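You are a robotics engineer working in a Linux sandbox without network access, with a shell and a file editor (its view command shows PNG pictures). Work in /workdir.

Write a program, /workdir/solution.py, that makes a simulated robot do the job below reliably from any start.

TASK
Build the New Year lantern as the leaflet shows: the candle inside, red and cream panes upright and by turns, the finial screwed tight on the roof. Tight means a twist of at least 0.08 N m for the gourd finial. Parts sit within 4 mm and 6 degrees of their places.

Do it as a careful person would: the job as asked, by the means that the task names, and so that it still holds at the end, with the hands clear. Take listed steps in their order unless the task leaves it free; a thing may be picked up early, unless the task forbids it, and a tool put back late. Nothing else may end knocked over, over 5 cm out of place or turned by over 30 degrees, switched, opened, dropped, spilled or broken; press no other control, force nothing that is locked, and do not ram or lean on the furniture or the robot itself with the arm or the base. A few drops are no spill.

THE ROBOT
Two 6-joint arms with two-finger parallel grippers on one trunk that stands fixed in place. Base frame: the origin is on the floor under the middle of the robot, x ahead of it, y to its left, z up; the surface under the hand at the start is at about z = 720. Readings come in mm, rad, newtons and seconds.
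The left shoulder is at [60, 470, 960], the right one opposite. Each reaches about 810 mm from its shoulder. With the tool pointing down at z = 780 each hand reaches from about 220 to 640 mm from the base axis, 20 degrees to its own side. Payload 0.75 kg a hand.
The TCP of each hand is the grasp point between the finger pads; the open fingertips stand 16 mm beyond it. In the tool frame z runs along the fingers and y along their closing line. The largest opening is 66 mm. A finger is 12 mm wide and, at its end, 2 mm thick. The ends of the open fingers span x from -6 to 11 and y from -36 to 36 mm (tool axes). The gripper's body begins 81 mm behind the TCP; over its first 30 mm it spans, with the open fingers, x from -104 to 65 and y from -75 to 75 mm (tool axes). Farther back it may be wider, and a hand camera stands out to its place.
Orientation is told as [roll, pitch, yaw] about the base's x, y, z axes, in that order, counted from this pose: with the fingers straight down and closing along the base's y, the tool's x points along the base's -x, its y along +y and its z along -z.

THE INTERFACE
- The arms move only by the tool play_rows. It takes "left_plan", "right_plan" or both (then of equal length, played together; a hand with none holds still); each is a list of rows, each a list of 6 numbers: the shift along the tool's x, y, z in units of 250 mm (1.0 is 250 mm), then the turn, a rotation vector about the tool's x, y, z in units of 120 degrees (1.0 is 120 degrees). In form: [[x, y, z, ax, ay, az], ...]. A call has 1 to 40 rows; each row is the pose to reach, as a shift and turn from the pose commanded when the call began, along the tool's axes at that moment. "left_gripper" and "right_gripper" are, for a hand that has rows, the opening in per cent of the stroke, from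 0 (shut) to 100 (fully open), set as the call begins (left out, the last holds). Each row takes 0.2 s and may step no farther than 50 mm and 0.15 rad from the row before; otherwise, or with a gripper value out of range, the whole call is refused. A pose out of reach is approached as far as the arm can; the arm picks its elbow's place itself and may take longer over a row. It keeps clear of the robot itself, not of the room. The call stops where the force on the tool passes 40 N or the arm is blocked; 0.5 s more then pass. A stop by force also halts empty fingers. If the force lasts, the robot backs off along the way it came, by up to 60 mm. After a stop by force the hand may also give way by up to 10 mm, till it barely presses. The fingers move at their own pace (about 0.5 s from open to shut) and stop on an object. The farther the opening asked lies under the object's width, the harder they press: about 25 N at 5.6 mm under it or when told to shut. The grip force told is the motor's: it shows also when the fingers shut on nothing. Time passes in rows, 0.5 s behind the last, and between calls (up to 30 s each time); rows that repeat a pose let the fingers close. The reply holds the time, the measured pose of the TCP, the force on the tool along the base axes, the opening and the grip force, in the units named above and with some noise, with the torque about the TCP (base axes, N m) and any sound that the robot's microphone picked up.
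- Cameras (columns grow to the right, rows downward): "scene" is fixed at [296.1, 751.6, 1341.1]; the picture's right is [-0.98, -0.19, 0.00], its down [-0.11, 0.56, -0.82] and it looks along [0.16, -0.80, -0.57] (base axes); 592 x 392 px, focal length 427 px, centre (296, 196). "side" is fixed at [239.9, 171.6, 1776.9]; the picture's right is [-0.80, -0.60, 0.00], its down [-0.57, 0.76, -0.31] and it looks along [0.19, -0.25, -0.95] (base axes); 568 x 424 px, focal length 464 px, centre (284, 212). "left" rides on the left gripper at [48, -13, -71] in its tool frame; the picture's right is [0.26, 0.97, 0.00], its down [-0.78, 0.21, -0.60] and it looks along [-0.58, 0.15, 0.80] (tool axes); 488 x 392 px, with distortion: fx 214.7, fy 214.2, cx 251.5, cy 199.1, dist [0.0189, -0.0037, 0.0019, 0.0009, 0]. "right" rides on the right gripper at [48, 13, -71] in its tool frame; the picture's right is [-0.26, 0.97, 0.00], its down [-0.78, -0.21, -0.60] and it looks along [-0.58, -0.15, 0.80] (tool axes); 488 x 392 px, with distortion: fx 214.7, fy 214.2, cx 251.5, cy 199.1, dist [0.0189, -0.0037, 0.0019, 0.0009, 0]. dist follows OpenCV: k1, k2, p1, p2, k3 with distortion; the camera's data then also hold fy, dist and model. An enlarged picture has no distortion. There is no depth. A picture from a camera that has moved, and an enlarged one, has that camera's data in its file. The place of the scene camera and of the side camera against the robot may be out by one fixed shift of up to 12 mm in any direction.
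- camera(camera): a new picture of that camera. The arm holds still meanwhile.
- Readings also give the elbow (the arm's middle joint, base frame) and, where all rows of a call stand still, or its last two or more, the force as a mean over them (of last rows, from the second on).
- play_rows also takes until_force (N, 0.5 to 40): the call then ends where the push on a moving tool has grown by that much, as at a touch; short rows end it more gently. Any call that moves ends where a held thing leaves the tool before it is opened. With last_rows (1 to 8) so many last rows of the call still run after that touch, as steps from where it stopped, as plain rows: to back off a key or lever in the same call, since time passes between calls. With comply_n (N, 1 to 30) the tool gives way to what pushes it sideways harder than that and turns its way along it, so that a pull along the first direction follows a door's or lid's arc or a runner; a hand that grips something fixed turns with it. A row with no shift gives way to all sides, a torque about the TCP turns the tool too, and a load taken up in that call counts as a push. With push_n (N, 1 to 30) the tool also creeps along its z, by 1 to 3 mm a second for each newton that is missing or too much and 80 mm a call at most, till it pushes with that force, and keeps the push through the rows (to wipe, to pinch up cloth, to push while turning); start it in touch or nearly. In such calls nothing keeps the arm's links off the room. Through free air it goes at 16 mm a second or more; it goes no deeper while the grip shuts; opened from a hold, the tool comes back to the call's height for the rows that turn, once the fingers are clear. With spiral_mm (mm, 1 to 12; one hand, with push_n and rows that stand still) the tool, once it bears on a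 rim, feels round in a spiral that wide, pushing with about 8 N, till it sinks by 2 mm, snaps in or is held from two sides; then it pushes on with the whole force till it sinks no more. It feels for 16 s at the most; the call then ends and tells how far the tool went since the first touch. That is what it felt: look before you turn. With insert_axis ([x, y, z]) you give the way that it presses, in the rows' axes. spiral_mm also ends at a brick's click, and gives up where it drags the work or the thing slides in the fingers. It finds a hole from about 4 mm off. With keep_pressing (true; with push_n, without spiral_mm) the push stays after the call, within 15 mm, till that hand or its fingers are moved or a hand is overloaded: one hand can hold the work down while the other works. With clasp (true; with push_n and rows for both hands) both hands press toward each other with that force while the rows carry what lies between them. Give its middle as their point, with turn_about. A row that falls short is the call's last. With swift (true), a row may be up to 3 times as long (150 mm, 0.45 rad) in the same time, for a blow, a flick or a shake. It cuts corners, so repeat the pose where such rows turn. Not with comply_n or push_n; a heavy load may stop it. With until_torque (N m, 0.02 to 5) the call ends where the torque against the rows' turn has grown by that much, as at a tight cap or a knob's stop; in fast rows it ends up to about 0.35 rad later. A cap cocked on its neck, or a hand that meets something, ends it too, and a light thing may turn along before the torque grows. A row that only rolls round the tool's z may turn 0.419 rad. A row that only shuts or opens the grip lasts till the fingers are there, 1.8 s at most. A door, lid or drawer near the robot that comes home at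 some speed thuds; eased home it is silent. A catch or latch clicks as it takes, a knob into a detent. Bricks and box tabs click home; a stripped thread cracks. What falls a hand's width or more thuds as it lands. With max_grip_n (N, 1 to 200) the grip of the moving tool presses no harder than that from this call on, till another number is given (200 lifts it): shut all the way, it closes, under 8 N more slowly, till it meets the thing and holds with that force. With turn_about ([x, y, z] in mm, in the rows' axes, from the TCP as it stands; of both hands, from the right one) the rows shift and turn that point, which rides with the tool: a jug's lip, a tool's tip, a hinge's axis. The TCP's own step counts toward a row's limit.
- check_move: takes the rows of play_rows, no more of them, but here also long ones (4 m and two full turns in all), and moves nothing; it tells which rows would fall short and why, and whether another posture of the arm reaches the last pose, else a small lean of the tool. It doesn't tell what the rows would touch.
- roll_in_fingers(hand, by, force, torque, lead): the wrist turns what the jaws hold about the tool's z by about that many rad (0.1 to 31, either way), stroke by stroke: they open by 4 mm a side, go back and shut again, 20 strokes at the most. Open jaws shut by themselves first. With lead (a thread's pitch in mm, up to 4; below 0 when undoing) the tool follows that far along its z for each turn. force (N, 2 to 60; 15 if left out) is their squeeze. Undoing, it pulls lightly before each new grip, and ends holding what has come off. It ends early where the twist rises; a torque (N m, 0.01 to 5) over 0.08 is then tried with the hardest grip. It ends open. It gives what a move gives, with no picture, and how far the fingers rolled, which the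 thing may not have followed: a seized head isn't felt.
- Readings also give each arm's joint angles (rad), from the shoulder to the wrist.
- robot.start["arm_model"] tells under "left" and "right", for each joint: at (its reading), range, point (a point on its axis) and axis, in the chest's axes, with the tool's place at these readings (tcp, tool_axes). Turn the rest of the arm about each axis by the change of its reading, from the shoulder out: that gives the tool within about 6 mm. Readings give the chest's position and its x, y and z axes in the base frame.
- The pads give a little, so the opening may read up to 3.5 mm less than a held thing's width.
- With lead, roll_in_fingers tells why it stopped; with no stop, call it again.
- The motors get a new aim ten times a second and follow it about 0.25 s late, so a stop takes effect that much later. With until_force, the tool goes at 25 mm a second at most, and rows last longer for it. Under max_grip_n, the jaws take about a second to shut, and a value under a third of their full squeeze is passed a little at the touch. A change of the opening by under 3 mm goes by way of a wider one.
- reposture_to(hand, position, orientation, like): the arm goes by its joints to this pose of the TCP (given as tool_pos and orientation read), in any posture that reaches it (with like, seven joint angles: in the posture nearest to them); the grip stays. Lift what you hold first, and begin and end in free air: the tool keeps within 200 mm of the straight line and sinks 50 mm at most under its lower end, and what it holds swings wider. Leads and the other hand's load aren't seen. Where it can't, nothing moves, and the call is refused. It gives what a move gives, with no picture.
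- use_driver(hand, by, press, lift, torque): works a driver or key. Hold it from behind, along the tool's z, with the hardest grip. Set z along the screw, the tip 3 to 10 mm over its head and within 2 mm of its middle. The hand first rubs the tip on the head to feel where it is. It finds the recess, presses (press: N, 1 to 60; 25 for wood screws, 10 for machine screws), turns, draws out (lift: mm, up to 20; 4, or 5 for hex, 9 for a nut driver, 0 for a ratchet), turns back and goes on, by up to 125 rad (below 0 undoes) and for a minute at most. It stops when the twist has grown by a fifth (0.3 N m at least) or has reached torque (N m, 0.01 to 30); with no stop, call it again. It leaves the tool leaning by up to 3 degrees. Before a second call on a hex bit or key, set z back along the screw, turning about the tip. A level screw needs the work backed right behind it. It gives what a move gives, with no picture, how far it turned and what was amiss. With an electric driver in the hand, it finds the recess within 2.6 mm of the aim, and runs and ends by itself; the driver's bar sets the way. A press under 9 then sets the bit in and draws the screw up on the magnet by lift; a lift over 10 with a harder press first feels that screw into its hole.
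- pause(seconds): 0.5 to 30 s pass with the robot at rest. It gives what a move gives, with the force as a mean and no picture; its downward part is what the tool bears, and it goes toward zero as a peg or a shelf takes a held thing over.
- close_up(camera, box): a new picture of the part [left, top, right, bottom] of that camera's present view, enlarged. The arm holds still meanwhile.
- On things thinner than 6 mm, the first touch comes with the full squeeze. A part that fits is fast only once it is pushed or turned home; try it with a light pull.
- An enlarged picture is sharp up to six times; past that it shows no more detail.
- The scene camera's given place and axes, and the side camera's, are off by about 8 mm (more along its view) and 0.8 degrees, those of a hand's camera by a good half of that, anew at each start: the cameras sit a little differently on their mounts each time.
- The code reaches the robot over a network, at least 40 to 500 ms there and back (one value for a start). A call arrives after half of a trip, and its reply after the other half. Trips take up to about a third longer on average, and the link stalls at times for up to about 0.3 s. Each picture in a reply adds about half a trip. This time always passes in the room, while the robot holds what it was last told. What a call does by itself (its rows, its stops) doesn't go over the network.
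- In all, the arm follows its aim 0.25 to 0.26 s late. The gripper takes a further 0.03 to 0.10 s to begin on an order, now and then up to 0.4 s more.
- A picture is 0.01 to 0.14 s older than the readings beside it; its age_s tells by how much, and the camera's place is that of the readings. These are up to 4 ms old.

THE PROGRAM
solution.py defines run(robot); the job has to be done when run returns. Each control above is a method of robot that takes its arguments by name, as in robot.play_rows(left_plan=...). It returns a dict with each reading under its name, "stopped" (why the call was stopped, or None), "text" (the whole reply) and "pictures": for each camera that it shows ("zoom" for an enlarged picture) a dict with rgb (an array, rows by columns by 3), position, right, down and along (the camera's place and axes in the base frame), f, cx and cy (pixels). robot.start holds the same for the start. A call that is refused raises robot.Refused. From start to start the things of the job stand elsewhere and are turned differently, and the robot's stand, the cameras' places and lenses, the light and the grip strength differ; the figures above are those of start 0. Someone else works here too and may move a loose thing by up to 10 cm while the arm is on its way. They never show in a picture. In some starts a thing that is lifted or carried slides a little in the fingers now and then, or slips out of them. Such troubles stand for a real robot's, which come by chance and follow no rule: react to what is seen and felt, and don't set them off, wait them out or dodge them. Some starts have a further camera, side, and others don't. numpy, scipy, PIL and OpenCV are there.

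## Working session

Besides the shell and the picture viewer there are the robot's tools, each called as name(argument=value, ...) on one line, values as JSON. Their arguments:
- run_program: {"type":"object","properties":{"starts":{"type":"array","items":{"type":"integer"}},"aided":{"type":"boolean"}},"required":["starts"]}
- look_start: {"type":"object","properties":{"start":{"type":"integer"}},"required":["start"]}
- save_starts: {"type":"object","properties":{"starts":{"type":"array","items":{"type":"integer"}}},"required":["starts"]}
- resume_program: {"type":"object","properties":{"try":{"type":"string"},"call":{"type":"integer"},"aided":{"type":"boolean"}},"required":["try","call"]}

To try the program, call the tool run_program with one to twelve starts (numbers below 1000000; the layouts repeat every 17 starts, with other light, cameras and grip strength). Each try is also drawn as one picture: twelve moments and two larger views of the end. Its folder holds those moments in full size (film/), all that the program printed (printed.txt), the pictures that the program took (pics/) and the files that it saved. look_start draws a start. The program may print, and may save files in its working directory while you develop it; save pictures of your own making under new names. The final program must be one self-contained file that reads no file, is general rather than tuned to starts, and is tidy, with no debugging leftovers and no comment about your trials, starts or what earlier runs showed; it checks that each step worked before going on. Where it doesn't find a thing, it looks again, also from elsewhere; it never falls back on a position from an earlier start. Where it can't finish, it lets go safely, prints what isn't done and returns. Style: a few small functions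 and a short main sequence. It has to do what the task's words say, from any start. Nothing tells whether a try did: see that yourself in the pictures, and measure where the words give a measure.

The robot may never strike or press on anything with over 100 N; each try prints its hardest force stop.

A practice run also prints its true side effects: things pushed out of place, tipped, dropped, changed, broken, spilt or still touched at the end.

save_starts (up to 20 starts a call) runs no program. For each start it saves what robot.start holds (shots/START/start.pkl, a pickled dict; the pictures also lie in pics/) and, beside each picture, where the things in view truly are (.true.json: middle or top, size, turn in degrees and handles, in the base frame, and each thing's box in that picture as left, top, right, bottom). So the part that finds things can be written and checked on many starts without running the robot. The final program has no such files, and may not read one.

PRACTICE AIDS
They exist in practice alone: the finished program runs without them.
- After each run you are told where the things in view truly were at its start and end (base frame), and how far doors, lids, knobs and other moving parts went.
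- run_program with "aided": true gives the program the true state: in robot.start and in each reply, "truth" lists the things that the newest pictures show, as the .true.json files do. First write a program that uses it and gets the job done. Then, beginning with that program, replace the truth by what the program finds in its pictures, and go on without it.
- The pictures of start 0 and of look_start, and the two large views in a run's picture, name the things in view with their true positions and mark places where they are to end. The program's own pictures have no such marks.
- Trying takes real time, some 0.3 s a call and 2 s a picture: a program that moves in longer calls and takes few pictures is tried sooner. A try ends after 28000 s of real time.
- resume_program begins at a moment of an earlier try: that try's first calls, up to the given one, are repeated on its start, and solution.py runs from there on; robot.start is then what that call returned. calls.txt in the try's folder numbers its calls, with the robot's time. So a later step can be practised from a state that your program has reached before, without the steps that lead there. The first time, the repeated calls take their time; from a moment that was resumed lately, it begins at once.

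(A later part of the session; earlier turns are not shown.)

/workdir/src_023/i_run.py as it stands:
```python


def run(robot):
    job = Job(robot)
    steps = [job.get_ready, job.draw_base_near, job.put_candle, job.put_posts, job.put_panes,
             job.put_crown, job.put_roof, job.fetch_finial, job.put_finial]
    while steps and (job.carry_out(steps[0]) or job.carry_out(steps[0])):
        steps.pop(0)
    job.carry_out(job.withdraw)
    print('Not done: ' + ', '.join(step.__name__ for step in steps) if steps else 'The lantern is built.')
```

```bash
cd /workdir; ls; wc -l src/*; cat src/h_job.py
```

```text
__pycache__
dev
pics
runs
shots
solution.py
src
src_019
src_023
src_028
start0
tmp
  196 src/a_geometry.py
  112 src/b_parts.py
  148 src/c_vision.py
   86 src/d_world.py
  226 src/e_arm.py
  194 src/f_look.py
  109 src/g_moves.py
  448 src/h_job.py
   10 src/i_run.py
 1529 total


# ---------------------------------------------------------------- taking and setting down

LOOKOUTS = {'base': [(450, 0, 740), (330, 0, 740)],
            'candle': [(590, 300, 730), (540, 200, 730), (620, 400, 730)],
            'post': [(450, 290, 790), (450, 210, 790), (450, 390, 790)],
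            'red pane': [(470, -315, 780), (470, -240, 780), (470, -400, 780)],
            'roof': [(600, -340, 750), (620, -220, 750)],
            'finial': [(660, 220, 730), (660, 100, 730), (680, 340, 730)]}
LOOKOUTS.update({'crown': LOOKOUTS['candle'], 'cream pane': LOOKOUTS['red pane']})
Plan = namedtuple('Plan', 'cost arm grasp goal')


def clear_of(thing, G):
    """How far to rise from grasp G till the fingertips are well over the thing."""
    return thing.shape.cloud[:, 2].max() + 25 - apply(G, PAD)[2]


class Hands(Cell):
    """Takes things and sets them in, steering by what the cameras see."""

    def find(self, arm, kinds, points=()):
        """Looks round, from one direction after another, till no thing of these kinds is missing."""
        for tilt, turn in (25, 0), (25, 30), (25, -30), (8, 0):
            for point in [*points, *LOOKOUTS[kinds[0].name]]:
                if self.missing(*kinds) and self.view(arm, np.array(point, float), 340, tilt, turn):
                    self.search(arm, kinds)
        if self.missing(*kinds):
            raise Trouble('the %s was not found' % self.missing(*kinds)[0].kind.name)

    def find_again(self, arm, thing):
        """Looks for a thing that is not where it was expected."""
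        thing.found = False
        self.find(arm, [thing.kind], [(*thing.pose[:2, 3], TABLE + 30)])

    def spot(self, arm, thing):
        """Whether a look finds a thing where it was last seen, or a little off; if not, it is sought."""
        for amount, askew in (1, thing.kind.askew / 2), (5, 3 * bool(thing.rack)):
            thing.blur(doubt([amount, amount, 0.2], [askew, askew, amount * (thing.kind.turns < ROUND)]))
            if self.look(arm, thing):
                return True
        self.find_again(arm, thing)
        return False

    def attempt(self, action, arm, thing, *details):
        """Tells whether an action with a thing worked; finds the thing again if it slips out."""
        try:
            return action(arm, thing, *details)
        except Slipped:
            arm.held = None
            thing.hang(None)
            self.find_again(arm, thing)
            return False

    def persist(self, action, arm, thing, *details):
        if not any(self.attempt(action, arm, thing, *details) for _ in range(7)):
            raise Trouble('the %s could not be put in its place' % thing.kind.name)

    def settle(self, arm, target, near, tries=4, free=True):
        """Brings the hand, or what it holds, near a pose, going by the readings."""
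        moving = arm.held or arm.hand
        for attempt in range(tries):
            if within(target, moving.pose, near * (1 + attempt / 8)) or arm.glide(target @ inv(moving.pose) @ arm.pose, free=free):
                break

    def steer(self, arm, host, target, watch, near):
        """Settles and looks by turns, till a look confirms the pose in the host's axes."""
        for attempt in range(5):
            self.settle(arm, host.pose @ target, near * (1 + attempt / 8 if attempt else 3))
            if not watch():
                return False
            if within(host.pose @ target, (arm.held or arm.hand).pose, near * (1.2 + attempt / 6)):
                return True
        return False

    def plan_grasp(self, arm, thing, grasps, goals, rise):
        """The easiest grasp, in the thing's axes, that also lets it be set down at one of the goals."""
        best, opening = Plan(np.inf, arm, None, None), thing.kind.opening
        for G in grasps:
            ways = [S @ G for S in thing.alike()]
            camera_low = max(TABLE + 60 - (thing.pose @ G @ arm.camera.T)[2, 3], 0) / 15
            cost, i = self.choose(arm, [thing.pose @ way for way in ways], 50, opening, thing, extra=camera_low)
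            if cost < best.cost:
                ends = [goal @ way for goal in goals for way in ways]
                more, j = self.choose(arm, ends, rise, opening, thing)
                if cost + more < best.cost:
                    best = Plan(cost + more, arm, ways[i], ends[j] @ inv(ways[i]))
        return best

    def take(self, arm, thing, plan, lift=45.0):
        """Tells whether the thing hangs in the fingers; if not, they are open and clear of it."""
        if plan.cost == np.inf:
            raise Trouble('the %s is out of reach' % thing.kind.name)
        self.travel(arm, thing.pose @ raised(plan.grasp, clear_of(thing, plan.grasp)), thing.kind.opening)
        if not self.spot(arm, thing):
            return False
        if self.steer(arm, thing, plan.grasp, lambda: self.look(arm, thing), doubt([1.5, 1.0, 1.5], 1.5)):
            arm.grip(0)
            if any(abs(arm.width + 1 - width) < 3 for width in thing.kind.widths) and self.lift(arm, thing, plan.grasp, lift):
                return True
        self.let_go(arm, thing)
        return False

    def lift(self, arm, thing, G, height):
        """Lifts the thing between the shut fingers and sees how it lies in them."""
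        if thing.parent is None:
            thing.origin = thing.pose
        thing.put(arm.hand, inv(G), doubt(0.15, 0.2))
        arm.held, thing.rack = thing, None
        self.loosen(arm, 1.5)
        arm.glide(raised(arm.pose, height))
        if self.see_held(arm):
            return True
        arm.glide(raised(arm.pose, -height), free=False)
        return False

    def see_held(self, arm):
        """Whether a look finds the held thing, also if it has slid far."""
        if self.look(arm, arm.held):
            return True
        self.loosen(arm, 6)
        return bool(self.look(arm, arm.held))

    def let_go(self, arm, thing):
        if arm.held:
            arm.held = None
            thing.hang(None)
        arm.grip(thing.kind.opening)
        arm.glide(raised(arm.pose, clear_of(thing, inv(thing.pose) @ arm.pose)))

    def set_down(self, arm, place):
        thing = arm.held
        arm.glide(raised(place, -1.5) @ inv(thing.T), 4, free=False)
        self.let_go(arm, thing)
        thing.expect(place, 3, 2 * (thing.kind.turns < ROUND))

    def put_back(self, arm):
        """Returns the held thing to where it was taken."""
        thing = arm.held
        self.travel(arm, raised(thing.origin, 45) @ inv(thing.T))
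        self.see_held(arm)
        self.settle(arm, raised(thing.origin, 25), doubt([0.8, 0.8, 3], 1.0))
        self.set_down(arm, thing.origin)
        thing.rack = thing.kind.rack

    def plan_shift(self, arm, thing, grasps, spot, extra):
        """The easiest way to stand a thing at another spot on the table."""
        goals = [pose((*spot[:2], TABLE)) @ turned(yaw * DEG) for yaw in range(0, 360 // thing.kind.turns, 15)]
        plan = self.plan_grasp(arm, thing, grasps, goals, 40)
        return plan._replace(cost=plan.cost + extra)

    def stand(self, arm, thing):
        """Sets the held thing down where it hangs, and sees that it stands there."""
        self.see_held(arm)
        self.set_down(arm, pose((*thing.pose[:2, 3], TABLE)) @ turned(heading(thing.pose[:, 0])))
        self.view(arm, thing.pose[:3, 3], 280)
        self.spot(arm, thing)

    def slide(self, arm, thing, plan):
        """Moves a thing in a straight line, just over the table."""
        if self.take(arm, thing, plan, 3):
            arm.glide(raised(plan.goal, 3) @ inv(thing.T), 16)
            self.stand(arm, thing)

    def carry(self, arm, thing, plan):
        if self.take(arm, thing, plan, 90):
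            self.travel(arm, raised(plan.goal, 40) @ inv(thing.T))
            self.stand(arm, thing)

    def watch(self, arm, host, in_doubt=False):
        """Finds the held thing and its host with both cameras; in doubt, the other hand's goes first."""
        for again in in_doubt, True, True:
            eyes = [self.other(arm), arm] if again else [arm, self.other(arm)]
            seen = [t for eye in eyes for t in self.look(eye, arm.held, host, wide=eye is not arm)]
            if arm.held not in seen:
                self.loosen(arm, 5)
            elif host not in seen:
                self.base.blur(doubt([6, 6, 0], [0, 0, 3]))
            else:
                return True
        raise Trouble('the %s is not where it should be' % (host if arm.held in seen else arm.held).kind.name)

    def bring(self, arm, host, seat):
        """Carries the held thing to just over its seat; gives the seat, turned as suits the arm."""
        thing, (depth, _, rise) = arm.held, WAY_IN[arm.held.kind.name]
        seats = [seat @ S for S in thing.alike()]
        _, i = self.choose(arm, [host.pose @ S @ inv(thing.T) for S in seats], rise, thing.kind.opening)
        if i is None:
            raise Trouble('the place for the %s is out of reach' % thing.kind.name)
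        self.travel(arm, host.pose @ raised(seats[i], rise) @ inv(thing.T))
        self.watch(arm, host)
        if rise > depth + 15:
            self.settle(arm, host.pose @ raised(seats[i], rise - 3), doubt([2.0, 2.0, 5], 1.5))
            arm.glide(host.pose @ raised(seats[i], depth + 10) @ inv(thing.T))
        return seats[i]

    def set_in(self, arm, host, seat):
        """Lowers the held thing into its seat, till it stands on the floor of it."""
        depth, slack, _ = WAY_IN[arm.held.kind.name]
        for _ in range(4):
            self.steer(arm, host, raised(seat, depth + 4), lambda: self.watch(arm, host), doubt([slack / 2] * 2 + [2.5], 1.0))
            if self.lower(arm, host, seat, depth):
                return self.settle(arm, host.pose @ raised(seat, -1), doubt([1.2, 1.2, 2], 1.5), 2, free=False)
            arm.glide(host.pose @ raised(seat, depth + 12) @ inv(arm.held.T))
            self.loosen(arm, 2)
            host.blur(doubt([0.5, 0.5, 0], [0, 0, 0.3]))
            self.watch(arm, host, in_doubt=True)
        raise Trouble('the %s does not go in' % arm.held.kind.name)

    def lower(self, arm, host, seat, depth):
        """Goes down in stages for as long as the held thing follows; tells whether it got home."""
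        for height in [depth - 7] * (depth > 10) + [-1]:
            arm.glide(host.pose @ raised(seat, height) @ inv(arm.held.T), 4, free=False)
            if between(host.pose @ seat, arm.held.pose)[2] > max(height, 0) + 3.5:
                return False
        return True

    def inspect(self, arm, thing, host):
        """Whether either camera finds a thing in its seat."""
        thing.put(host, thing.seat, doubt([0.7, 0.7, 1.0], [1.5, 1.5, 0.7]))
        self.base.blur(doubt([0.3, 0.3, 0], [0, 0, 0.2]))
        return thing in self.look(arm, thing, host) + self.look(self.other(arm), thing, host, wide=True)

    def straighten(self, arm, pane, G):
        """Opens the fingers from grasp G on a pane in its slot and, while it leans, nudges it upright with one."""
        arm.grip(7.5)
        arm.grip(pane.kind.opening)
        for _ in range(4):
            seen = self.inspect(arm, pane, self.base)
            foot, slant = between(pane.seat, pane.T)[[0, 4]]
            if not seen or abs(slant) < 1.3 * DEG:
                return
            for shift in -np.sign(slant) * (arm.width / 2 - 2.5), 0:
                arm.glide(self.base.pose @ pane.seat @ pose((foot + shift) * X) @ G, 3)

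    def leave(self, arm, thing, host, seat):
        """Lets go of a thing in its seat; tells whether it is seen to sit well there."""
        arm.held, thing.seat, thing.tries, G = None, seat, thing.tries + 1, inv(thing.T)
        thing.hang(host)
        if thing in self.all(RED, CREAM):
            self.straighten(arm, thing, G)
        self.let_go(arm, thing)
        return self.inspect(arm, thing, host) and thing.sits()


# ---------------------------------------------------------------- the steps

SITE = pose((290, -72, TABLE))   # where both arms reach all round the lantern
STROKE = 2.7                     # how far the wrist may roll either way
HOME = 69.8                      # the finial's height in the roof's axes when it is screwed down
TIGHT = 0.12                     # N m, beyond the wrist's own friction


class Job(Hands):
    def __init__(self, robot):
        super().__init__(robot)
        self.base, self.candle, self.crown, self.roof, self.finial = self.all(BASE, CANDLE, CROWN, ROOF, FINIAL)

    def get_ready(self):
        """Calibrates each hand on its fingers and on the base, and finds the parts."""
        for arm in self.arms:
            arm.anchor()
            self.look_at_fingers(arm)
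        for arm in self.right, self.left:
            self.travel(arm, self.home(arm))
        trays = {self.right: [[RED, CREAM], [ROOF]], self.left: [[POST], [CANDLE, CROWN]]}
        for arm in self.right, self.left:
            self.travel(arm, arm.radial(np.array([300, 160 * arm.sign, 1000.0]), 22 * DEG))
            self.look(arm, self.base) if self.base.found else self.search(arm, [BASE])
            self.find(arm, [BASE])
            for distance, tilt, turn in (330, 45, -25), (300, 20, 30):
                self.view(arm, self.base.pose[:3, 3], distance, tilt, turn)
                self.look(arm, self.base)
            for kinds in trays[arm]:
                self.find(arm, kinds)
            self.withdraw()

    def strain_on_way(self, plan):
        if plan.cost == np.inf:
            return np.inf
        return max(strain(q) for q in plan.arm.line(self.base.pose @ plan.grasp, plan.goal @ plan.grasp))

    def draw_base_near(self):
        """Slides the base to the site; from far out, in stages and with the nearer arm."""
        for _ in range(8):
            if apart(self.base.pose, SITE) < 15:
                return
            self.withdraw()
            start, way = self.base.pose[:3, 3], (SITE - self.base.pose)[:3, 3]
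            plans = [self.plan_shift(arm, self.base, BASE.grasps, start + share * way, 6 * (1 - share) + (arm is self.left))
                     for arm in self.arms for share in (1, 0.6, 0.35, 0.2)]
            plan = min(plans, key=lambda plan: plan.cost + 0.2 * self.strain_on_way(plan))
            self.attempt(self.slide, plan.arm, self.base, plan)
        raise Trouble('the base could not be drawn near')

    def observe(self, arm, height, distance=360):
        if not self.view(arm, self.base.pose[:3, 3] + height * Z, distance, 48):
            raise Trouble('there is no place to watch from')

    def fit_in(self, arm, thing, host, seat):
        rise = WAY_IN[thing.kind.name].rise
        if not thing.done and self.take(arm, thing, self.plan_grasp(arm, thing, thing.kind.grasps, [host.pose @ seat], rise)):
            place = self.bring(arm, host, seat)
            self.set_in(arm, host, place)
            thing.done = self.leave(arm, thing, host, place)
        return thing.done

    def fill(self, arm, kind, seats):
        """Fits the parts of a kind into the base: the seats far from the arm first, and the parts near the base."""
        for seat in sorted(seats, key=lambda seat: -apart(self.base.pose @ seat, arm.shoulder)):
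            there = [t for t in self.all(kind) if apart(t.pose, self.base.pose @ seat) < 15]
            waiting = sorted((t for t in self.all(kind) if not t.done), key=lambda t: 2 * t.pose[0, 3] + abs(t.pose[1, 3]))
            self.persist(self.fit_in, arm, (there + waiting)[0], self.base, seat)

    def put_candle(self):
        self.observe(self.right, 40)
        self.persist(self.fit_in, self.left, self.candle, self.base, pose(20.2 * Z))

    def put_posts(self):
        self.fill(self.left, POST, [turned(k * SIXTH) @ pose((SOCKET, 0, 21)) for k in range(6)])

    def put_panes(self):
        self.observe(self.left, 70, 400)
        slots = [turned((k + 0.5) * SIXTH) @ pose((SLOT, 0, 20)) for k in range(6)]
        self.fill(self.right, RED, slots[::2])
        self.fill(self.right, CREAM, slots[1::2])

    def put_crown(self):
        self.observe(self.right, 130)
        self.persist(self.fit_in, self.left, self.crown, self.base, pose(148 * Z))

    def put_roof(self):
        self.observe(self.left, 150)
        self.persist(self.fit_in, self.right, self.roof, self.crown, pose(9 * Z))

    def from_above(self, spot):
        """How hard it is for the right hand to take the finial from straight above at a spot."""
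        return self.choose(self.right, [pose(spot) @ S @ FROM_ABOVE[0] for S in self.finial.alike()], 50, FINIAL.opening, self.finial)[0]

    def fetch_finial(self):
        """Brings the finial to where the right hand can take it from straight above."""
        self.travel(self.right, self.home(self.right))
        self.find(self.left, [FINIAL])
        spots = [self.base.pose[:3, 3] + spin(a * DEG * Z) @ (r * X) for r in (168, 183) for a in (-14, -7, 0, 7)]
        for _ in range(7):
            self.withdraw()
            if self.from_above(self.finial.pose[:3, 3]) < 4:
                return
            plans = [self.plan_shift(self.left, self.finial, grasps, spot, extra + self.from_above(spot))
                     for grasps, extra in ((FINIAL.grasps, 0), (BY_THE_KNOB, 2)) for spot in spots]
            self.attempt(self.carry, self.left, self.finial, min(plans, key=lambda plan: plan.cost))
        raise Trouble('the finial could not be fetched')

    def start_finial(self, arm, finial):
        """Sets the finial on the stud and gives it its first turn."""
        seat = pose(77 * Z)
        if not self.take(arm, finial, self.plan_grasp(arm, finial, FROM_ABOVE, [self.roof.pose @ seat], 20)):
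            return False
        seat = self.bring(arm, self.roof, seat)
        self.steer(arm, self.roof, raised(seat, 7), lambda: self.watch(arm, self.roof), doubt([0.6, 0.6, 2], 0.7))
        arm.glide(self.roof.pose @ raised(seat, -1) @ inv(finial.T), 3, free=False)
        arm.held = None
        finial.put(self.roof, raised(seat, -1), doubt([0.5, 0.5, 1.5], 1.0))
        arm.bear(8)
        arm.roll(0.7, 0.1)
        arm.bear(0)
        return self.finial_height(arm) < seat[2, 3]

    def finial_height(self, arm):
        """Opens the fingers and sees how high the finial sits on the roof."""
        arm.grip(36)
        for amount in 1, 3, 8:
            self.finial.blur(doubt([0.2, 0.2, 1], [0.3, 0.3, 0]))
            self.roof.blur(doubt([0.3, 0.3, 0.1], [0.1, 0.1, 1.5]))
            self.base.blur(amount * doubt([0.7, 0.7, 0], [0, 0, 1.5]))
            seen = self.look(self.other(arm), self.finial, self.roof, self.crown, wide=True) + self.look(arm, self.finial, self.roof)
            if self.finial in seen and self.roof in seen:
                return self.finial.T[2, 3]
        arm.glide(raised(arm.pose, 50))
        raise Slipped('the finial is not on the roof')

    def wind_back(self, arm, height):
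        """Turns the open hand back for a new stroke and centres it on the finial, the pads this high on it."""
        arm.roll(-STROKE - arm.links.read[5])
        turn = turned(heading((inv(self.roof.pose) @ arm.pose)[:3, 1]) - np.pi / 2)
        G = grasp((-PAD[0], 0, self.finial.T[2, 3] + height), 0)
        self.settle(arm, self.roof.pose @ turn @ G, doubt([0.8, 0.8, 1.5], 0.7))

    def run_down(self, arm):
        """A quick stroke, which leaves the finial loose."""
        arm.grip(0)
        arm.bear(10)
        arm.roll(STROKE - arm.links.read[5], until_torque=0.1)
        return False

    def tighten(self, arm, force):
        """A slow stroke that feels for the seat and goes on there in steps; tells whether the finial got tight."""
        idle = np.mean([arm.twist() for _ in range(4)][1:])
        arm.grip(0)
        arm.bear(0.8 * force)
        if not any(arm.roll(1.6, 0.08, until_torque=0.06) for _ in range(3)):
            return False
        arm.bear(force)
        return any(arm.twist() - idle > TIGHT for _ in range(10))

    def screw_down(self, arm, finial):
        """Turns the finial till it is tight, bearing down on its shoulder so that the posts do not twist into the panes.

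        If the fingers slip on the knob, the last strokes take it by the body.
        """
        for height, force in 11 * [(31, 25)] + 4 * [(13, 8)]:
            self.wind_back(arm, height)
            tight = self.tighten(arm, force) if finial.T[2, 3] < HOME + 1.6 else self.run_down(arm)
            arm.bear(0)
            tight = self.finial_height(arm) < HOME + 0.8 and tight
            if tight:
                break
        self.let_go(arm, finial)
        return tight

    def put_finial(self):
        if self.finial.parent is not self.roof:
            self.fetch_finial()
            self.observe(self.left, 200)
            self.persist(self.start_finial, self.right, self.finial)
        if not self.attempt(self.screw_down, self.right, self.finial):
            raise Trouble('the finial does not get tight')
        if not (self.roof.sits() and self.crown.sits()):
            raise Trouble('the roof has shifted')

    def carry_out(self, step):
        """Tells whether a step worked; if not, it says why and empties the hands."""
        try:
            step()
            return True
        except (Trouble, self.robot.Refused) as trouble:
            print('%s: %s' % (step.__name__, trouble))
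        for arm in (arm for arm in self.arms if arm.held):
            thing = arm.held
            try:
                self.put_back(arm)
            except (Trouble, self.robot.Refused):
                arm.held = None
                thing.hang(None)
                arm.glide(raised(arm.pose, TABLE - thing.pose[2, 3]), until_force=15)
                self.let_go(arm, thing)
        return False
```

```bash
cd /workdir; cat src/f_look.py src/i_run.py
```

```text
# ---------------------------------------------------------------- the things of the job

def grasp(point, tilt, yaw=0.0):
    """The tool's pose in a thing's axes, with the pads at this point; angles in degrees."""
    return pose(point) @ turned(yaw * DEG) @ turned(np.pi - tilt * DEG, Y) @ pose(-PAD)


# turns: how many turns about its axis look alike; skin: points that show its tint; floor: how high over
# the table it waits; askew: by how many degrees it may lean there; rack: what hides its foot there;
# widths: what the shut fingers may measure on it.
Kind = namedtuple('Kind', 'name shape turns tint skin floor askew rack widths opening grasps')
ROUND = 24
RACK = solid_shape(block([-10, 10], [-28, 28], [-5, 15.5]))
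TRUNK = solid_shape(block([40, 180], [-420, 420], [TABLE, 838]))
BASE = Kind('base', base_shape(), 6, 'red', circle(38, 19, 12), 0, 0.2, None, [13.8], 28,
            [grasp((x, y, 30), tilt) for y in (-SLOT, SLOT) for x, tilt in ((5, 25), (5, 35), (0, 43), (-7, 48))])
CANDLE = Kind('candle', candle_shape(), ROUND, 'pale', lathe([(10, 25), (10, 45)], 4), 5, 0.4, None, [38], 58,
              [grasp((0, 0, 40), tilt) for tilt in (20, 30)])
POST = Kind('post', post_shape(), ROUND, 'red', block([0], [0], range(40, 130, 15)), 6, 0.6, RACK, [11], 25,
            [grasp((0, 0, 113), tilt) for tilt in (25, 30)])
RED = Kind('red pane', pane_shape(True), 2, 'red', block([0], [-17, 17], [75, 90, 105]), 5, 2.5, RACK, [5], 22,
           [grasp((0, 0, 106), tilt, 90) for tilt in (0, 12, -12, 25, -25)])
CREAM = RED._replace(name='cream pane', shape=pane_shape(False), tint='pale')
CROWN = Kind('crown', crown_shape(), 6, 'red', circle(63, 9, 12), 13, 4, None, [11.8], 28,
             [grasp((4, y, 10), tilt) for y in (-SLOT, SLOT) for tilt in (22, 30)])
ROOF = Kind('roof', roof_shape(), 6, 'red', circle(40, 28, 12), 5, 1, None, [23.4], 40,
            [grasp((0, 0, 63), tilt, yaw) for tilt in (5, 15, 22) for yaw in (0, 20, 40)])
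FINIAL = Kind('finial', finial_shape(), ROUND, 'gold', lathe([(5, 6), (5, 16)], 4), 3, 0.5, None, [24.6, 15], 42,
              [grasp((0, 0, 11), tilt) for tilt in (30, 38, 44, 49)])
# depth: how deep a kind's seat is; slack: from how far off it finds it; rise: from how high it comes down.
Way = namedtuple('Way', 'depth slack rise')
WAY_IN = {'candle': Way(7, 1.6, 22), 'post': Way(17, 1.8, 32), 'red pane': Way(18, 1.6, 156), 'cream pane': Way(18, 1.6, 156),
          'crown': Way(17, 2.5, 32), 'roof': Way(9, 2.0, 24), 'finial': Way(4, 1.2, 19)}
BY_THE_KNOB = [grasp((0, 0, 31), tilt) for tilt in range(46, 59, 3)]   # the finial where it stands far out
FROM_ABOVE = [grasp((-PAD[0], 0, 10), 0)]   # the finial on the axis about which the wrist rolls


class Thing(Frame):
    def __init__(self, known, kind):
        super().__init__(known, None, pose(), doubt(0, 0))
        self.kind, self.shape, self.found, self.rack = kind, kind.shape, False, None
        self.origin, self.seat, self.tries, self.done = None, None, 0, False

    def expect(self, T, shift, turn):
        """Sets it standing about there."""
        askew = self.kind.askew
        self.put(None, T, doubt([shift, shift, 1.0 if self.kind is BASE else 3.0], [askew, askew, turn]))

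    def sits(self):
        """Whether it sits straight, its foot and middle near their places; a further try may be less exact."""
        points, turn = [0 * Z, self.shape.ball[0][2] * Z], between(self.seat, self.T)[3:]
        off = np.linalg.norm(apply(self.T, points) - apply(self.seat, points), axis=1).max()
        return off < min(2.4 + 0.4 * self.tries, 4.0) and length(turn * [1, 1, self.kind.turns < ROUND]) < 5 * DEG

    def alike(self):
        return [turned(k * 2 * np.pi / self.kind.turns) for k in range(self.kind.turns)]


def model_noise(shape, T):
    """How far a fit may be off for the model's own errors: most along the line of sight."""
    middle, size = shape.ball
    sight = inv(T)[:3, 3] - middle
    A = adjoint(pose(middle)) * doubt(0.12, 8 / size)
    depth = np.r_[sight * 0.22 / size, 0, 0, 0]
    return A @ A.T + np.outer(depth, depth)


class Scene:
    """The arms and the things, and what the hand cameras tell of them."""
    GOOD = 0.45

    def __init__(self, robot):
        self.robot, self.known = robot, Filter()
        self.left, self.right = self.arms = [Arm(robot, self.known, side) for side in ('left', 'right')]
        kinds = [BASE, CANDLE] + 6 * [POST] + 3 * [RED] + 3 * [CREAM] + [CROWN, ROOF, FINIAL]
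        self.things = [Thing(self.known, kind) for kind in kinds]

    def all(self, *kinds):
        return [thing for thing in self.things if thing.kind.name in [kind.name for kind in kinds]]

    def other(self, arm):
        return self.right if arm is self.left else self.left

    def blockers(self, arm, thing=None):
        """What may hide a thing from this arm's camera, in the camera's axes."""
        eye, other = inv(arm.camera.pose), self.other(arm)
        bodies = [(arm.shape(case=False), arm.pose, 0.8), (other.shape(), other.pose, 2.0), (TRUNK, pose(), 2.0)]
        bodies += [(t.shape, t.pose, 0.3) for t in self.things if t.found and t is not thing]
        bodies += [(thing.rack, thing.pose, 0.0)] if thing and thing.rack else []
        return [(shape, eye @ T, grow) for shape, T, grow in bodies]

    def zoom(self, arm, *things):
        """An enlarged picture of where the things are expected; None if that is out of view."""
        corners, full = [], np.array([488, 392])
        for thing in things:
            T, _, spread = self.known.relate(arm.camera, thing)
            points = apply(T, thing.shape.cloud)
            uv = [251, 199] + 216 * points[:, :2] / np.maximum(points[:, 2:], 1)
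            uv = uv[((uv > 0) & (uv < full)).all(1)]
            stray = np.sqrt(np.trace(spread[:3, :3]) + np.trace(spread[3:, 3:]) * thing.shape.ball[1] ** 2)
            margin = 6 + 216 * stray / np.linalg.norm(points, axis=1).mean()
            corners += [uv.min(0) - margin, uv.max(0) + margin] if len(uv) > 10 else []
        if not corners:
            return None
        low, high = np.clip([np.min(corners, 0), np.max(corners, 0)], 0, full)
        size = full * max(((high - low) / full).max(), 0.2)
        corner = np.clip((low + high - size) / 2, 0, full - size)
        return arm.picture(np.r_[corner, corner + size])

    def measure(self, arm, view, thing, least=GOOD):
        """Fits the thing in a picture and, if that fits well, learns from it. Gives the score."""
        T, _, spread = self.known.relate(arm.camera, thing)
        noise = model_noise(thing.shape, T)
        found, score, info = track(view, thing.shape, T, spread + noise, self.blockers(arm, thing))
        if score >= least:
            self.known.correct(arm.camera, thing, found, info, noise)
        return score

    def look(self, arm, thing, *beside, wide=False):
        """Lists which are seen, of a thing and those beside it; wide makes room for them in the picture."""
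        view = self.zoom(arm, thing, *beside[:wide * len(beside)])
        return [t for t in (*beside, thing) if view and self.measure(arm, view, t) >= self.GOOD]

    def look_at_fingers(self, arm):
        """Finds how the camera sits on the hand."""
        view, noise = arm.picture(), np.diag(doubt(0.2, 0.3) ** 2)
        T, _, spread = self.known.relate(arm.camera, arm.hand)
        found, score, info = track(view, arm.shape(case=False), T, spread + noise, ())
        if score >= self.GOOD:
            self.known.correct(arm.camera, arm.hand, found, info, noise)
        return score >= self.GOOD

    def guesses(self, arm, view, kind):
        """Poses on the table where the picture has a kind's tint and outline, the likeliest first."""
        eye, blockers, best = inv(arm.camera.pose), self.blockers(arm), []
        grid = np.mgrid[190:850:2.5, -560:560:2.5, :1].reshape(3, -1).T + (TABLE + kind.floor) * Z
        grid = grid[view.shows(apply(eye, grid + kind.shape.ball[0])) & (apply(eye, grid)[:, 2] < 600)]
        grid = grid[view.tint(kind.tint, apply(eye, grid[:, None] + kind.skin)).mean(1) > 0.5]
        yaws = {ROUND: [0], 6: range(0, 60, 5), 2: [0]}[kind.turns]
        patch = (grid[:, :2] // 35) @ [1000, 1]
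        for spots in (grid[patch == p] for p in np.unique(patch)):
            scored = []
            for T in (pose(spots.mean(0)) @ turned(yaw * DEG) for yaw in yaws):
                hiding = blockers + ([(kind.rack, eye @ T, 0.0)] if kind.rack else [])
                line = Outline(view, kind.shape, eye @ T, hiding, 1 + len(kind.shape.rows) // 300)
                if line.amount > kind.shape.ball[1] * 1.3:
                    steps = np.c_[apply(inv(T), spots), 0 * spots]
                    scores = sweep(view, line, eye @ T, steps, 2 if kind.shape.ball[1] > 85 else 1)
                    scored.append((scores.max(), T @ nudge(steps[scores.argmax()])))
            best += sorted(scored, key=lambda guess: -guess[0])[:1]
        return sorted(best, key=lambda guess: -guess[0])

    def confirm(self, arm, thing, T):
        """Looks closely whether the thing stands about there, and takes it in if so."""
        thing.rack = thing.kind.rack
        thing.put(arm.camera, inv(arm.camera.pose) @ T, doubt([4, 4, 2], [thing.kind.askew + 0.4] * 2 + [3]))
        view = self.zoom(arm, thing)
        if view is None:
            return False
        start, _, spread = self.known.relate(arm.camera, thing)
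        start, score, _ = track(view, thing.shape, start, spread, self.blockers(arm, thing))
        if score < self.GOOD or view.tint(thing.kind.tint, apply(start, thing.kind.skin)).mean() < 0.5:
            return False
        thing.expect(T, 40, 20 * (thing.kind.turns < ROUND))
        T, _, spread = self.known.relate(arm.camera, thing)
        noise = model_noise(thing.shape, start)
        found, score, info = fit(view, thing.shape, start, T, spread + noise, self.blockers(arm, thing))
        twin = any(t.found and apart(t.pose, arm.camera.pose @ found) < 20 for t in self.things if t.parent is None)
        thing.found = score >= self.GOOD + 0.05 and not twin
        if thing.found:
            self.known.correct(arm.camera, thing, found, info, noise)
        return thing.found

    def taken(self, arm, kind, T):
        """Whether things already found stand there, or in front of it."""
        skin, eye = apply(T, kind.skin), arm.camera.pose[:3, 3]
        hidden = np.zeros(len(skin), bool)
        for t in (t for t in self.things if t.found):
            hidden |= t.shape.hides(apply(inv(t.pose), skin), apply(inv(t.pose), eye), 2.0)
        return hidden.mean() > 0.45

    def search(self, arm, kinds):
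        """Looks for the missing things of these kinds from where the hand is, near ones first."""
        view, eye, misses = arm.picture(), arm.camera.pose[:3, 3], 0
        guesses = [(score - length(T[:3, 3] - eye) / 400, kind, T) for kind in kinds if self.missing(kind)
                   for score, T in self.guesses(arm, view, kind) if score > 0.35]
        for _, kind, T in sorted(guesses, key=lambda guess: -guess[0]):
            if misses < 4 and self.missing(kind) and not self.taken(arm, kind, T):
                misses += not self.confirm(arm, self.missing(kind)[0], T)

    def missing(self, *kinds):
        return [thing for thing in self.all(*kinds) if not thing.found]


def run(robot):
    job = Job(robot)
    steps = [job.get_ready, job.draw_base_near, job.put_candle, job.fetch_finial, job.put_posts, job.put_panes,
             job.put_crown, job.put_roof, job.put_finial]
    while steps and (job.carry_out(steps[0]) or job.carry_out(steps[0])):
        steps.pop(0)
    job.carry_out(job.withdraw)
    print('Not done: ' + ', '.join(step.__name__ for step in steps) if steps else 'The lantern is built.')
```

```bash
cd /workdir; cat src/g_moves.py src/e_arm.py
```

```text
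# ---------------------------------------------------------------- getting about

LIMB = solid_shape(lathe([(40, -20), (40, FORE)], 8))


class Cell(Scene):
    """Moves the arms so that they keep clear of the things and of each other."""

    def bodies(self, arm, T, opening=None):
        q = arm.joints(T)
        forearm = arm.links.stand.T @ pose(forward(q)[2][2], spin(q[0] * Z) @ spin((q[1] + q[2]) * Y))
        return [(arm.shape(opening), T), (LIMB, forearm)]

    def gaps(self, arm, T, opening=None, ignore=None, loaded=False):
        """How far the arm at T keeps from each obstacle; loaded counts in what it holds, and the table."""
        other = self.other(arm)
        own = self.bodies(arm, T, opening) + ([(arm.held.shape, T @ arm.held.T)] if loaded and arm.held else [])
        rest = [(t.shape, t.pose, 0) for t in self.things if t.found and t is not arm.held and t is not ignore]
        rest += [(shape, P, 15) for shape, P in self.bodies(other, other.pose)] + [(TRUNK, pose(), 8)]
        gaps = [min(shape.gap(obstacle, inv(S) @ P) for shape, S in own) - margin for obstacle, P, margin in rest]
        return np.array(gaps + [apply(S, shape.cloud)[:, 2].min() - TABLE - 20 for shape, S in own if loaded])

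    def choose(self, arm, poses, rise=0.0, opening=None, ignore=None, room=15.0, extra=0.0):
        """The cost and index of the easiest of these tool poses that keeps clear, also when raised."""
        costs = [max(arm.strain(T), arm.strain(raised(T, rise))) for T in poses]
        costs, best = np.array(costs) + extra, (np.inf, None)
        for i in np.argsort(costs):
            if costs[i] >= best[0]:
                break
            gap = min(self.gaps(arm, raised(poses[i], height), opening, ignore).min() for height in {0, rise / 2, rise})
            cost = costs[i] + 1.5 * max(1 - gap / room, 0)
            if gap > room / 8 and cost < best[0]:
                best = cost, i
        return best

    def home(self, arm):
        return arm.radial(np.array([300, 380 * arm.sign, 1030.0]), 25 * DEG)

    def routes(self, arm, A, B):
        top, home = max(A[2, 3], B[2, 3]), self.home(arm)
        yield arm.arc(A, B)
        for via in [], [home]:
            for rise in 0, 35, 70, 110, 160:
                vias = [raised(A, top + rise - A[2, 3])] + via + [raised(B, top + rise - B[2, 3])]
                for k in 0, -1:
                    while arm.strain(vias[k]) > 2.0 and vias[k][2, 3] > (A, B)[k][2, 3] + 10:
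                        vias[k] = raised(vias[k], -10)
                legs = [arm.arc(a, b) for a, b in zip(vias, vias[1:])]
                yield arm.line(A, vias[0]) + sum(legs, []) + arm.line(vias[-1], B)

    def room_on(self, arm, path, opening, wanted, least):
        """The least room on a path: 1 if the gaps are as wanted, 0 if they only just do. It gives up under least."""
        needed = np.minimum(wanted - 3, 2)
        room, last, stride = np.inf, arm.pose, 6
        for T in (arm.tool(q) for a, b in zip(path, path[1:]) for q in np.linspace(a, b, 7)[1:]):
            gone = between(last, T)
            if room > least and length(gone[:3]) + 150 * length(gone[3:]) > stride:
                gaps = self.gaps(arm, T, opening, loaded=True)
                room, last, stride = min(room, *(gaps - needed) / (wanted - needed)), T, max(gaps.min() - 14, 5)
        return room

    def route(self, arm, B, opening):
        """The first route to B that has room, or the roomiest."""
        A, best = arm.pose, (-np.inf, None)
        wide = max(arm.width, opening or 0)
        wanted = np.min([self.gaps(arm, T, wide, loaded=True) for T in (A, B)], 0).clip(max=20) - 3
        for path in self.routes(arm, A, B):
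            best = max(best, (self.room_on(arm, path, wide, wanted, best[0]), path), key=lambda route: route[0])
            if best[0] >= 1:
                break
        if best[0] < 0:
            raise Trouble('no free way for the %s arm' % arm.side)
        return best[1]

    def travel(self, arm, B, opening=None):
        """Goes to B through free air; after a stop it rises a little and sets out anew."""
        for _ in range(3):
            stopped = arm.follow(self.route(arm, B, opening), opening)
            if arm.held:
                self.loosen(arm, 2)
            if not stopped:
                return
            arm.glide(raised(arm.pose, 25))
        raise Trouble('the %s arm was stopped on its way' % arm.side)

    def withdraw(self):
        for arm in self.arms:
            if not within(self.home(arm), arm.pose, doubt(20, 6)):
                self.travel(arm, self.home(arm))

    def loosen(self, arm, amount):
        """Allows for a held thing having slid in the fingers."""
        arm.held.blur(amount * doubt([1.0, 0.12, 1.0], [0.25, 1.5, 0.4]), pose(PAD))

    def vantage(self, arm, point, distance, tilt=30, turn=0):
        """The tool's pose that shows a point just beyond the fingertips; angles in degrees."""
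        T = arm.radial(point, tilt * DEG, turn * DEG)
        return T @ pose(-apply(arm.camera.T, distance * unit(np.array([0, -0.45, 1]))))

    def view(self, arm, point, distance, tilt=30, turn=0, room=30.0):
        """Goes to look at a point, as nearly as it can from this distance and direction; tells whether it could."""
        ways = [(d, t, a) for d in (0, 30, 60, 100) for t in (0, -12, 12, 24) for a in (0, -20, 20, -40, 40)]
        poses = [self.vantage(arm, point, distance + d, tilt + t, turn + a) for d, t, a in ways]
        _, i = self.choose(arm, poses, 0, 66, room=room, extra=np.abs(ways) @ [0.006, 0.015, 0.01])
        if i is not None:
            self.travel(arm, poses[i], 66)
        return i is not None


# ---------------------------------------------------------------- the arms

UPPER, FORE, HAND = 305.9, 300.0, 200.0
DOWN = turned(np.pi, Y)


def forward(q):
    """The tool's pose in the shoulder's axes, and each joint's axis and a point on it."""
    R, point, axes, points = np.eye(3), np.zeros(3), [], []
    for angle, axis, link in zip(q, (Z, Y, Y, Z, Y, Z), (0, UPPER, FORE, 0, HAND, 0)):
        axes.append(R @ axis)
        points.append(point)
        R = R @ spin(angle * axis)
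        point = point + link * R[:, 2]
    return pose(point, R), np.array(axes), np.array(points)


def inverse(T):
    """The joint angles, elbow up, for a tool pose in the shoulder's axes."""
    wrist = T[:3, 3] - HAND * T[:3, 2]
    bend = np.arccos(np.clip((wrist @ wrist - UPPER ** 2 - FORE ** 2) / (2 * UPPER * FORE), -1, 1))
    rise = np.arctan2(length(wrist[:2]), wrist[2]) - np.arctan2(FORE * np.sin(bend), UPPER + FORE * np.cos(bend))
    M = (spin(heading(wrist) * Z) @ spin((rise + bend) * Y)).T @ T[:3, :3]
    way = 1 if M[0, 2] >= 0 else -1
    return np.array([heading(wrist), rise, bend, np.arctan2(way * M[1, 2], way * M[0, 2]),
                     way * np.arccos(np.clip(M[2, 2], -1, 1)), np.arctan2(way * M[2, 1], -way * M[2, 0])])


def strain(q):
    """0 for an easy posture, growing toward the limits of the joints, infinite beyond them."""
    if not (q[1] < 1.41 and 0.25 < q[2] < 2.6 and abs(q[3]) < 1.3 and 0.13 < q[4] < 2.08 and abs(q[5]) < 2.7):
        return np.inf
    near_limits = np.maximum([q[1] - 1.28, 0.85 - q[2], 0.5 - q[2], 0.5 - q[4], 0.25 - q[4]], 0) @ [20, 4, 10, 2, 8]
    return near_limits + 0.2 * (abs(q[3]) + abs(q[5]))


def camera_pose(picture):
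    axes = np.c_[picture['right'], picture['down'], picture['along']]
    return pose(picture['position'], Rotation.from_matrix(axes).as_matrix())


def eased(n):
    t = np.arange(1, n + 1) / n
    return t * t * (3 - 2 * t)


class Links:
    """The arm from shoulder to tool, with the errors of its joints: offsets, and sag under its weight."""

    def __init__(self, known, stand):
        self.stand, self.slot = stand, known.enrol(self, 12)
        self.errors, self.read = np.zeros(12), np.zeros(6)
        known.P[self.slot, self.slot] = np.diag(np.repeat([0.03, 0.008], 6) ** 2)

    def absorb(self, step):
        self.errors += step

    @staticmethod
    def load(q):
        T, axes, points = forward(q)
        return -np.cross(axes, apply(T, -130 * Z) - points)[:, 2] / [400, 400, 300, 70, 70, 70]

    def true(self, read):
        return read + self.errors[:6] + self.errors[6:] * self.load(read)

    def reading(self, q):
        return q - self.errors[:6] - self.errors[6:] * self.load(q - self.errors[:6])

    def locate(self):
        (S, J), (T, axes, points) = self.stand.locate(), forward(self.true(self.read))
        joints = np.vstack([(np.cross(axes, T[:3, 3] - points) @ T[:3, :3]).T, (axes @ T[:3, :3]).T])
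        J = adjoint(inv(T)) @ J
        J[:, self.slot] = np.c_[joints, joints * self.load(self.read)]
        return S @ T, J

    @property
    def pose(self):
        return self.stand.pose @ forward(self.true(self.read))[0]


class Arm:
    """Brings the true tool to a pose, leading each soft joint by what its friction holds it back."""
    SLOP = doubt(0.45, 0.12)
    HEAVY = np.array([0, 1, 1, 0, 0, 0])
    SAG, PLAY, GIVE = np.array([[0, 20.2, 7.2, 3.3, 3.3, 0], [2.3, 16.5, 6.5, 2.6, 3.5, 2.5], [0, 1.5, 1.15, 0, 0, 0]]) / 1e3

    def __init__(self, robot, known, side):
        self.robot, self.known, self.side, self.held = robot, known, side, None
        self.sign = 1 if side == 'left' else -1
        self.shoulder = pose(robot.start['chest position'] + np.array(robot.start['arm_model'][side]['point'][1]))
        self.links = Links(known, Frame(known, None, self.shoulder, doubt(1.0, 0.2)))
        self.hand = Frame(known, self.links, pose(), self.SLOP)
        self.note(robot.start)
        self.camera = Frame(known, self.hand, inv(self.told) @ camera_pose(robot.start['pictures'][side]), doubt(4.0, 0.5))
        self.sag, self.play, self.command = self.SAG, self.PLAY, self.told

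    def note(self, reply):
        """Takes in the readings; the slop wanders the more, the farther the tool has gone."""
        self.reply, self.width, before = reply, reply[self.side + '_grip_width'], self.links.pose
        turn = Rotation.from_euler('xyz', reply[self.side + '_orientation']).as_matrix()
        self.told = pose(reply[self.side + '_tool_pos'], turn) @ DOWN
        self.links.read = inverse(inv(self.shoulder) @ self.told)
        gone = between(before, self.links.pose)
        keep = np.exp(-(length(gone[:3]) + 200 * length(gone[3:])) / 250)
        self.hand.T = nudge(keep * between(pose(), self.hand.T))
        self.known.P[self.hand.slot] *= keep
        self.known.P[:, self.hand.slot] *= keep
        self.hand.blur(self.SLOP * np.sqrt(1 - keep ** 2))

    @property
    def pose(self):
        return self.hand.pose

    def joints(self, T):
        return inverse(inv(self.links.stand.T) @ T @ inv(self.hand.T))

    def tool(self, q):
        return self.links.stand.T @ forward(q)[0] @ self.hand.T

    def strain(self, T):
        return strain(self.links.reading(self.joints(T)))

    def radial(self, point, tilt=0.0, turn=0.0):
        """The tool at a point, its fingers leaning away from the shoulder by tilt."""
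        return pose(point) @ turned(heading(point - self.shoulder[:3, 3]) + turn) @ turned(np.pi - tilt, Y)

    def shape(self, opening=None, case=True):
        return gripper_shape(round(self.width if opening is None else opening), -self.sign * case)

    def anchor(self):
        """Makes the commanded pose known again, which rows count from."""
        self.command = self.shoulder @ forward(self.links.read - self.sag * Links.load(self.links.read))[0]
        angles = Rotation.from_matrix((self.command @ inv(DOWN))[:3, :3]).as_euler('xyz')
        try:
            self.note(self.robot.reposture_to(hand=self.side, position=self.command[:3, 3].tolist(), orientation=angles.tolist(),
                                              like=list(self.reply[self.side + '_joint angles'])))
        except self.robot.Refused:
            self.command = self.told

    def play_rows(self, rows, **options):
        """Plays rows in mm and rad; tells whether the arm stopped short."""
        width, plan = self.width, (np.array(rows) / np.repeat([250, 120 * DEG], 3)).tolist()
        self.note(self.robot.play_rows(**{self.side + '_plan': plan}, **options))
        self.command, text = self.command @ nudge(rows[-1]), self.reply['text']
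        stopped = bool(self.reply['stopped']) or 'hand out of reach' in text
        if stopped:
            self.anchor()
        if self.held and (self.width < 0.6 * width - 1 or 'left the tool' in text):
            raise Slipped('the %s slipped out' % self.held.kind.name)
        return stopped

    def send(self, commands, opening=None, **options):
        """Goes through these commanded poses; tells whether the arm stopped short."""
        steps, last = [], self.command
        for T in commands:
            gone = between(last, T)
            n = 1 + int(max(length(gone[:3]) / 46, length(gone[3:]) / 0.14))
            steps += [last @ nudge(gone * (i + 1) / n) for i in range(n)]
            last = T
        if opening is not None:
            options[self.side + '_gripper'] = float(np.clip(opening / 0.66, 0, 100))
        while steps:
            rows = [between(self.command, T) for T in steps[:40]]
            rows = rows[:next((i for i, row in enumerate(rows) if length(row[3:]) > 2.8), 40)]
            if self.play_rows(rows, **options):
                return True
            steps = steps[len(rows):]
        return False

    def follow(self, path, opening=None, free=True, **options):
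        """Goes through these true joint angles, one a row. In free air it learns the joints' lag.

        A joint is led while it moves and let go at the end, or it would creep on.
        """
        last, way, commands = self.links.read, np.zeros(6), []
        for q in path:
            q, load = self.links.reading(q), Links.load(q)
            moving = np.abs(q - last) > 5e-4
            way, last = np.where(moving, np.sign(q - last), way), np.where(moving, q, last)
            rest = q - self.sag * load
            commands.append(rest + way * self.play * np.where(self.HEAVY, load, 1))
        commands += [commands[-1], rest]
        stopped = self.send([self.shoulder @ forward(q)[0] for q in commands], opening, **options)
        if free and not stopped:
            miss = 0.1 * np.clip(self.links.read - q, -0.005, 0.005) * abs(way) * self.HEAVY
            self.sag = np.clip(self.sag + miss, 0.7 * self.SAG, 1.3 * self.SAG)
            self.play = np.clip(self.play - way * miss, 0.7 * self.PLAY, 1.3 * self.PLAY)
        return stopped

    def line(self, A, B, step=25.0):
        gone = between(A, B)
        n = 2 + int(1.5 * max(length(gone[:3]), 300 * length(gone[3:])) / step)
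        return [self.joints(A @ nudge(gone * t)) for t in eased(n)]

    def arc(self, A, B, step=40.0):
        a, b = self.joints(A), self.joints(B)
        n = 2 + int(1.5 * np.abs((b - a) * [550, 550, 400, 250, 300, 300]).max() / step)
        return [a + (b - a) * t for t in eased(n)]

    def glide(self, T, step=10.0, **options):
        return self.follow(self.line(self.pose, T, step), **options)

    def bear(self, force):
        """Bears straight down with about this force, by leading the shoulder and the elbow; 0 eases off."""
        q, start = self.links.read, inverse(inv(self.shoulder) @ self.command)
        lead = force * self.GIVE - self.sag + self.play * [0, force > 0, 0, 0, 0, 0]
        self.send([self.shoulder @ forward(c)[0] for c in np.linspace(start, q + lead * Links.load(q), 5)[1:]])

    def roll(self, angle, step=0.4, **options):
        """Turns the wrist alone; tells whether it stopped short."""
        turns = np.linspace(0, angle, 2 + int(abs(angle) / step))[1:]
        return self.play_rows(np.outer(turns, [0, 0, 0, 0, 0, 1]), **options)

    def twist(self):
        """Rolls on a little; gives the mean torque that then stands against it."""
        self.roll(0.03)
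        replies = [self.reply] + [self.robot.pause(seconds=0.5) for _ in range(3)]
        return -self.told[:3, 2] @ np.mean([reply[self.side + '_wrist_torque'] for reply in replies], 0)

    def grip(self, opening, **options):
        return self.send([self.command] * 3, opening, **options)

    def picture(self, box=(0, 0, 488, 392)):
        return View(self.robot.close_up(camera=self.side, box=[int(v) for v in box])['pictures']['zoom'])
```

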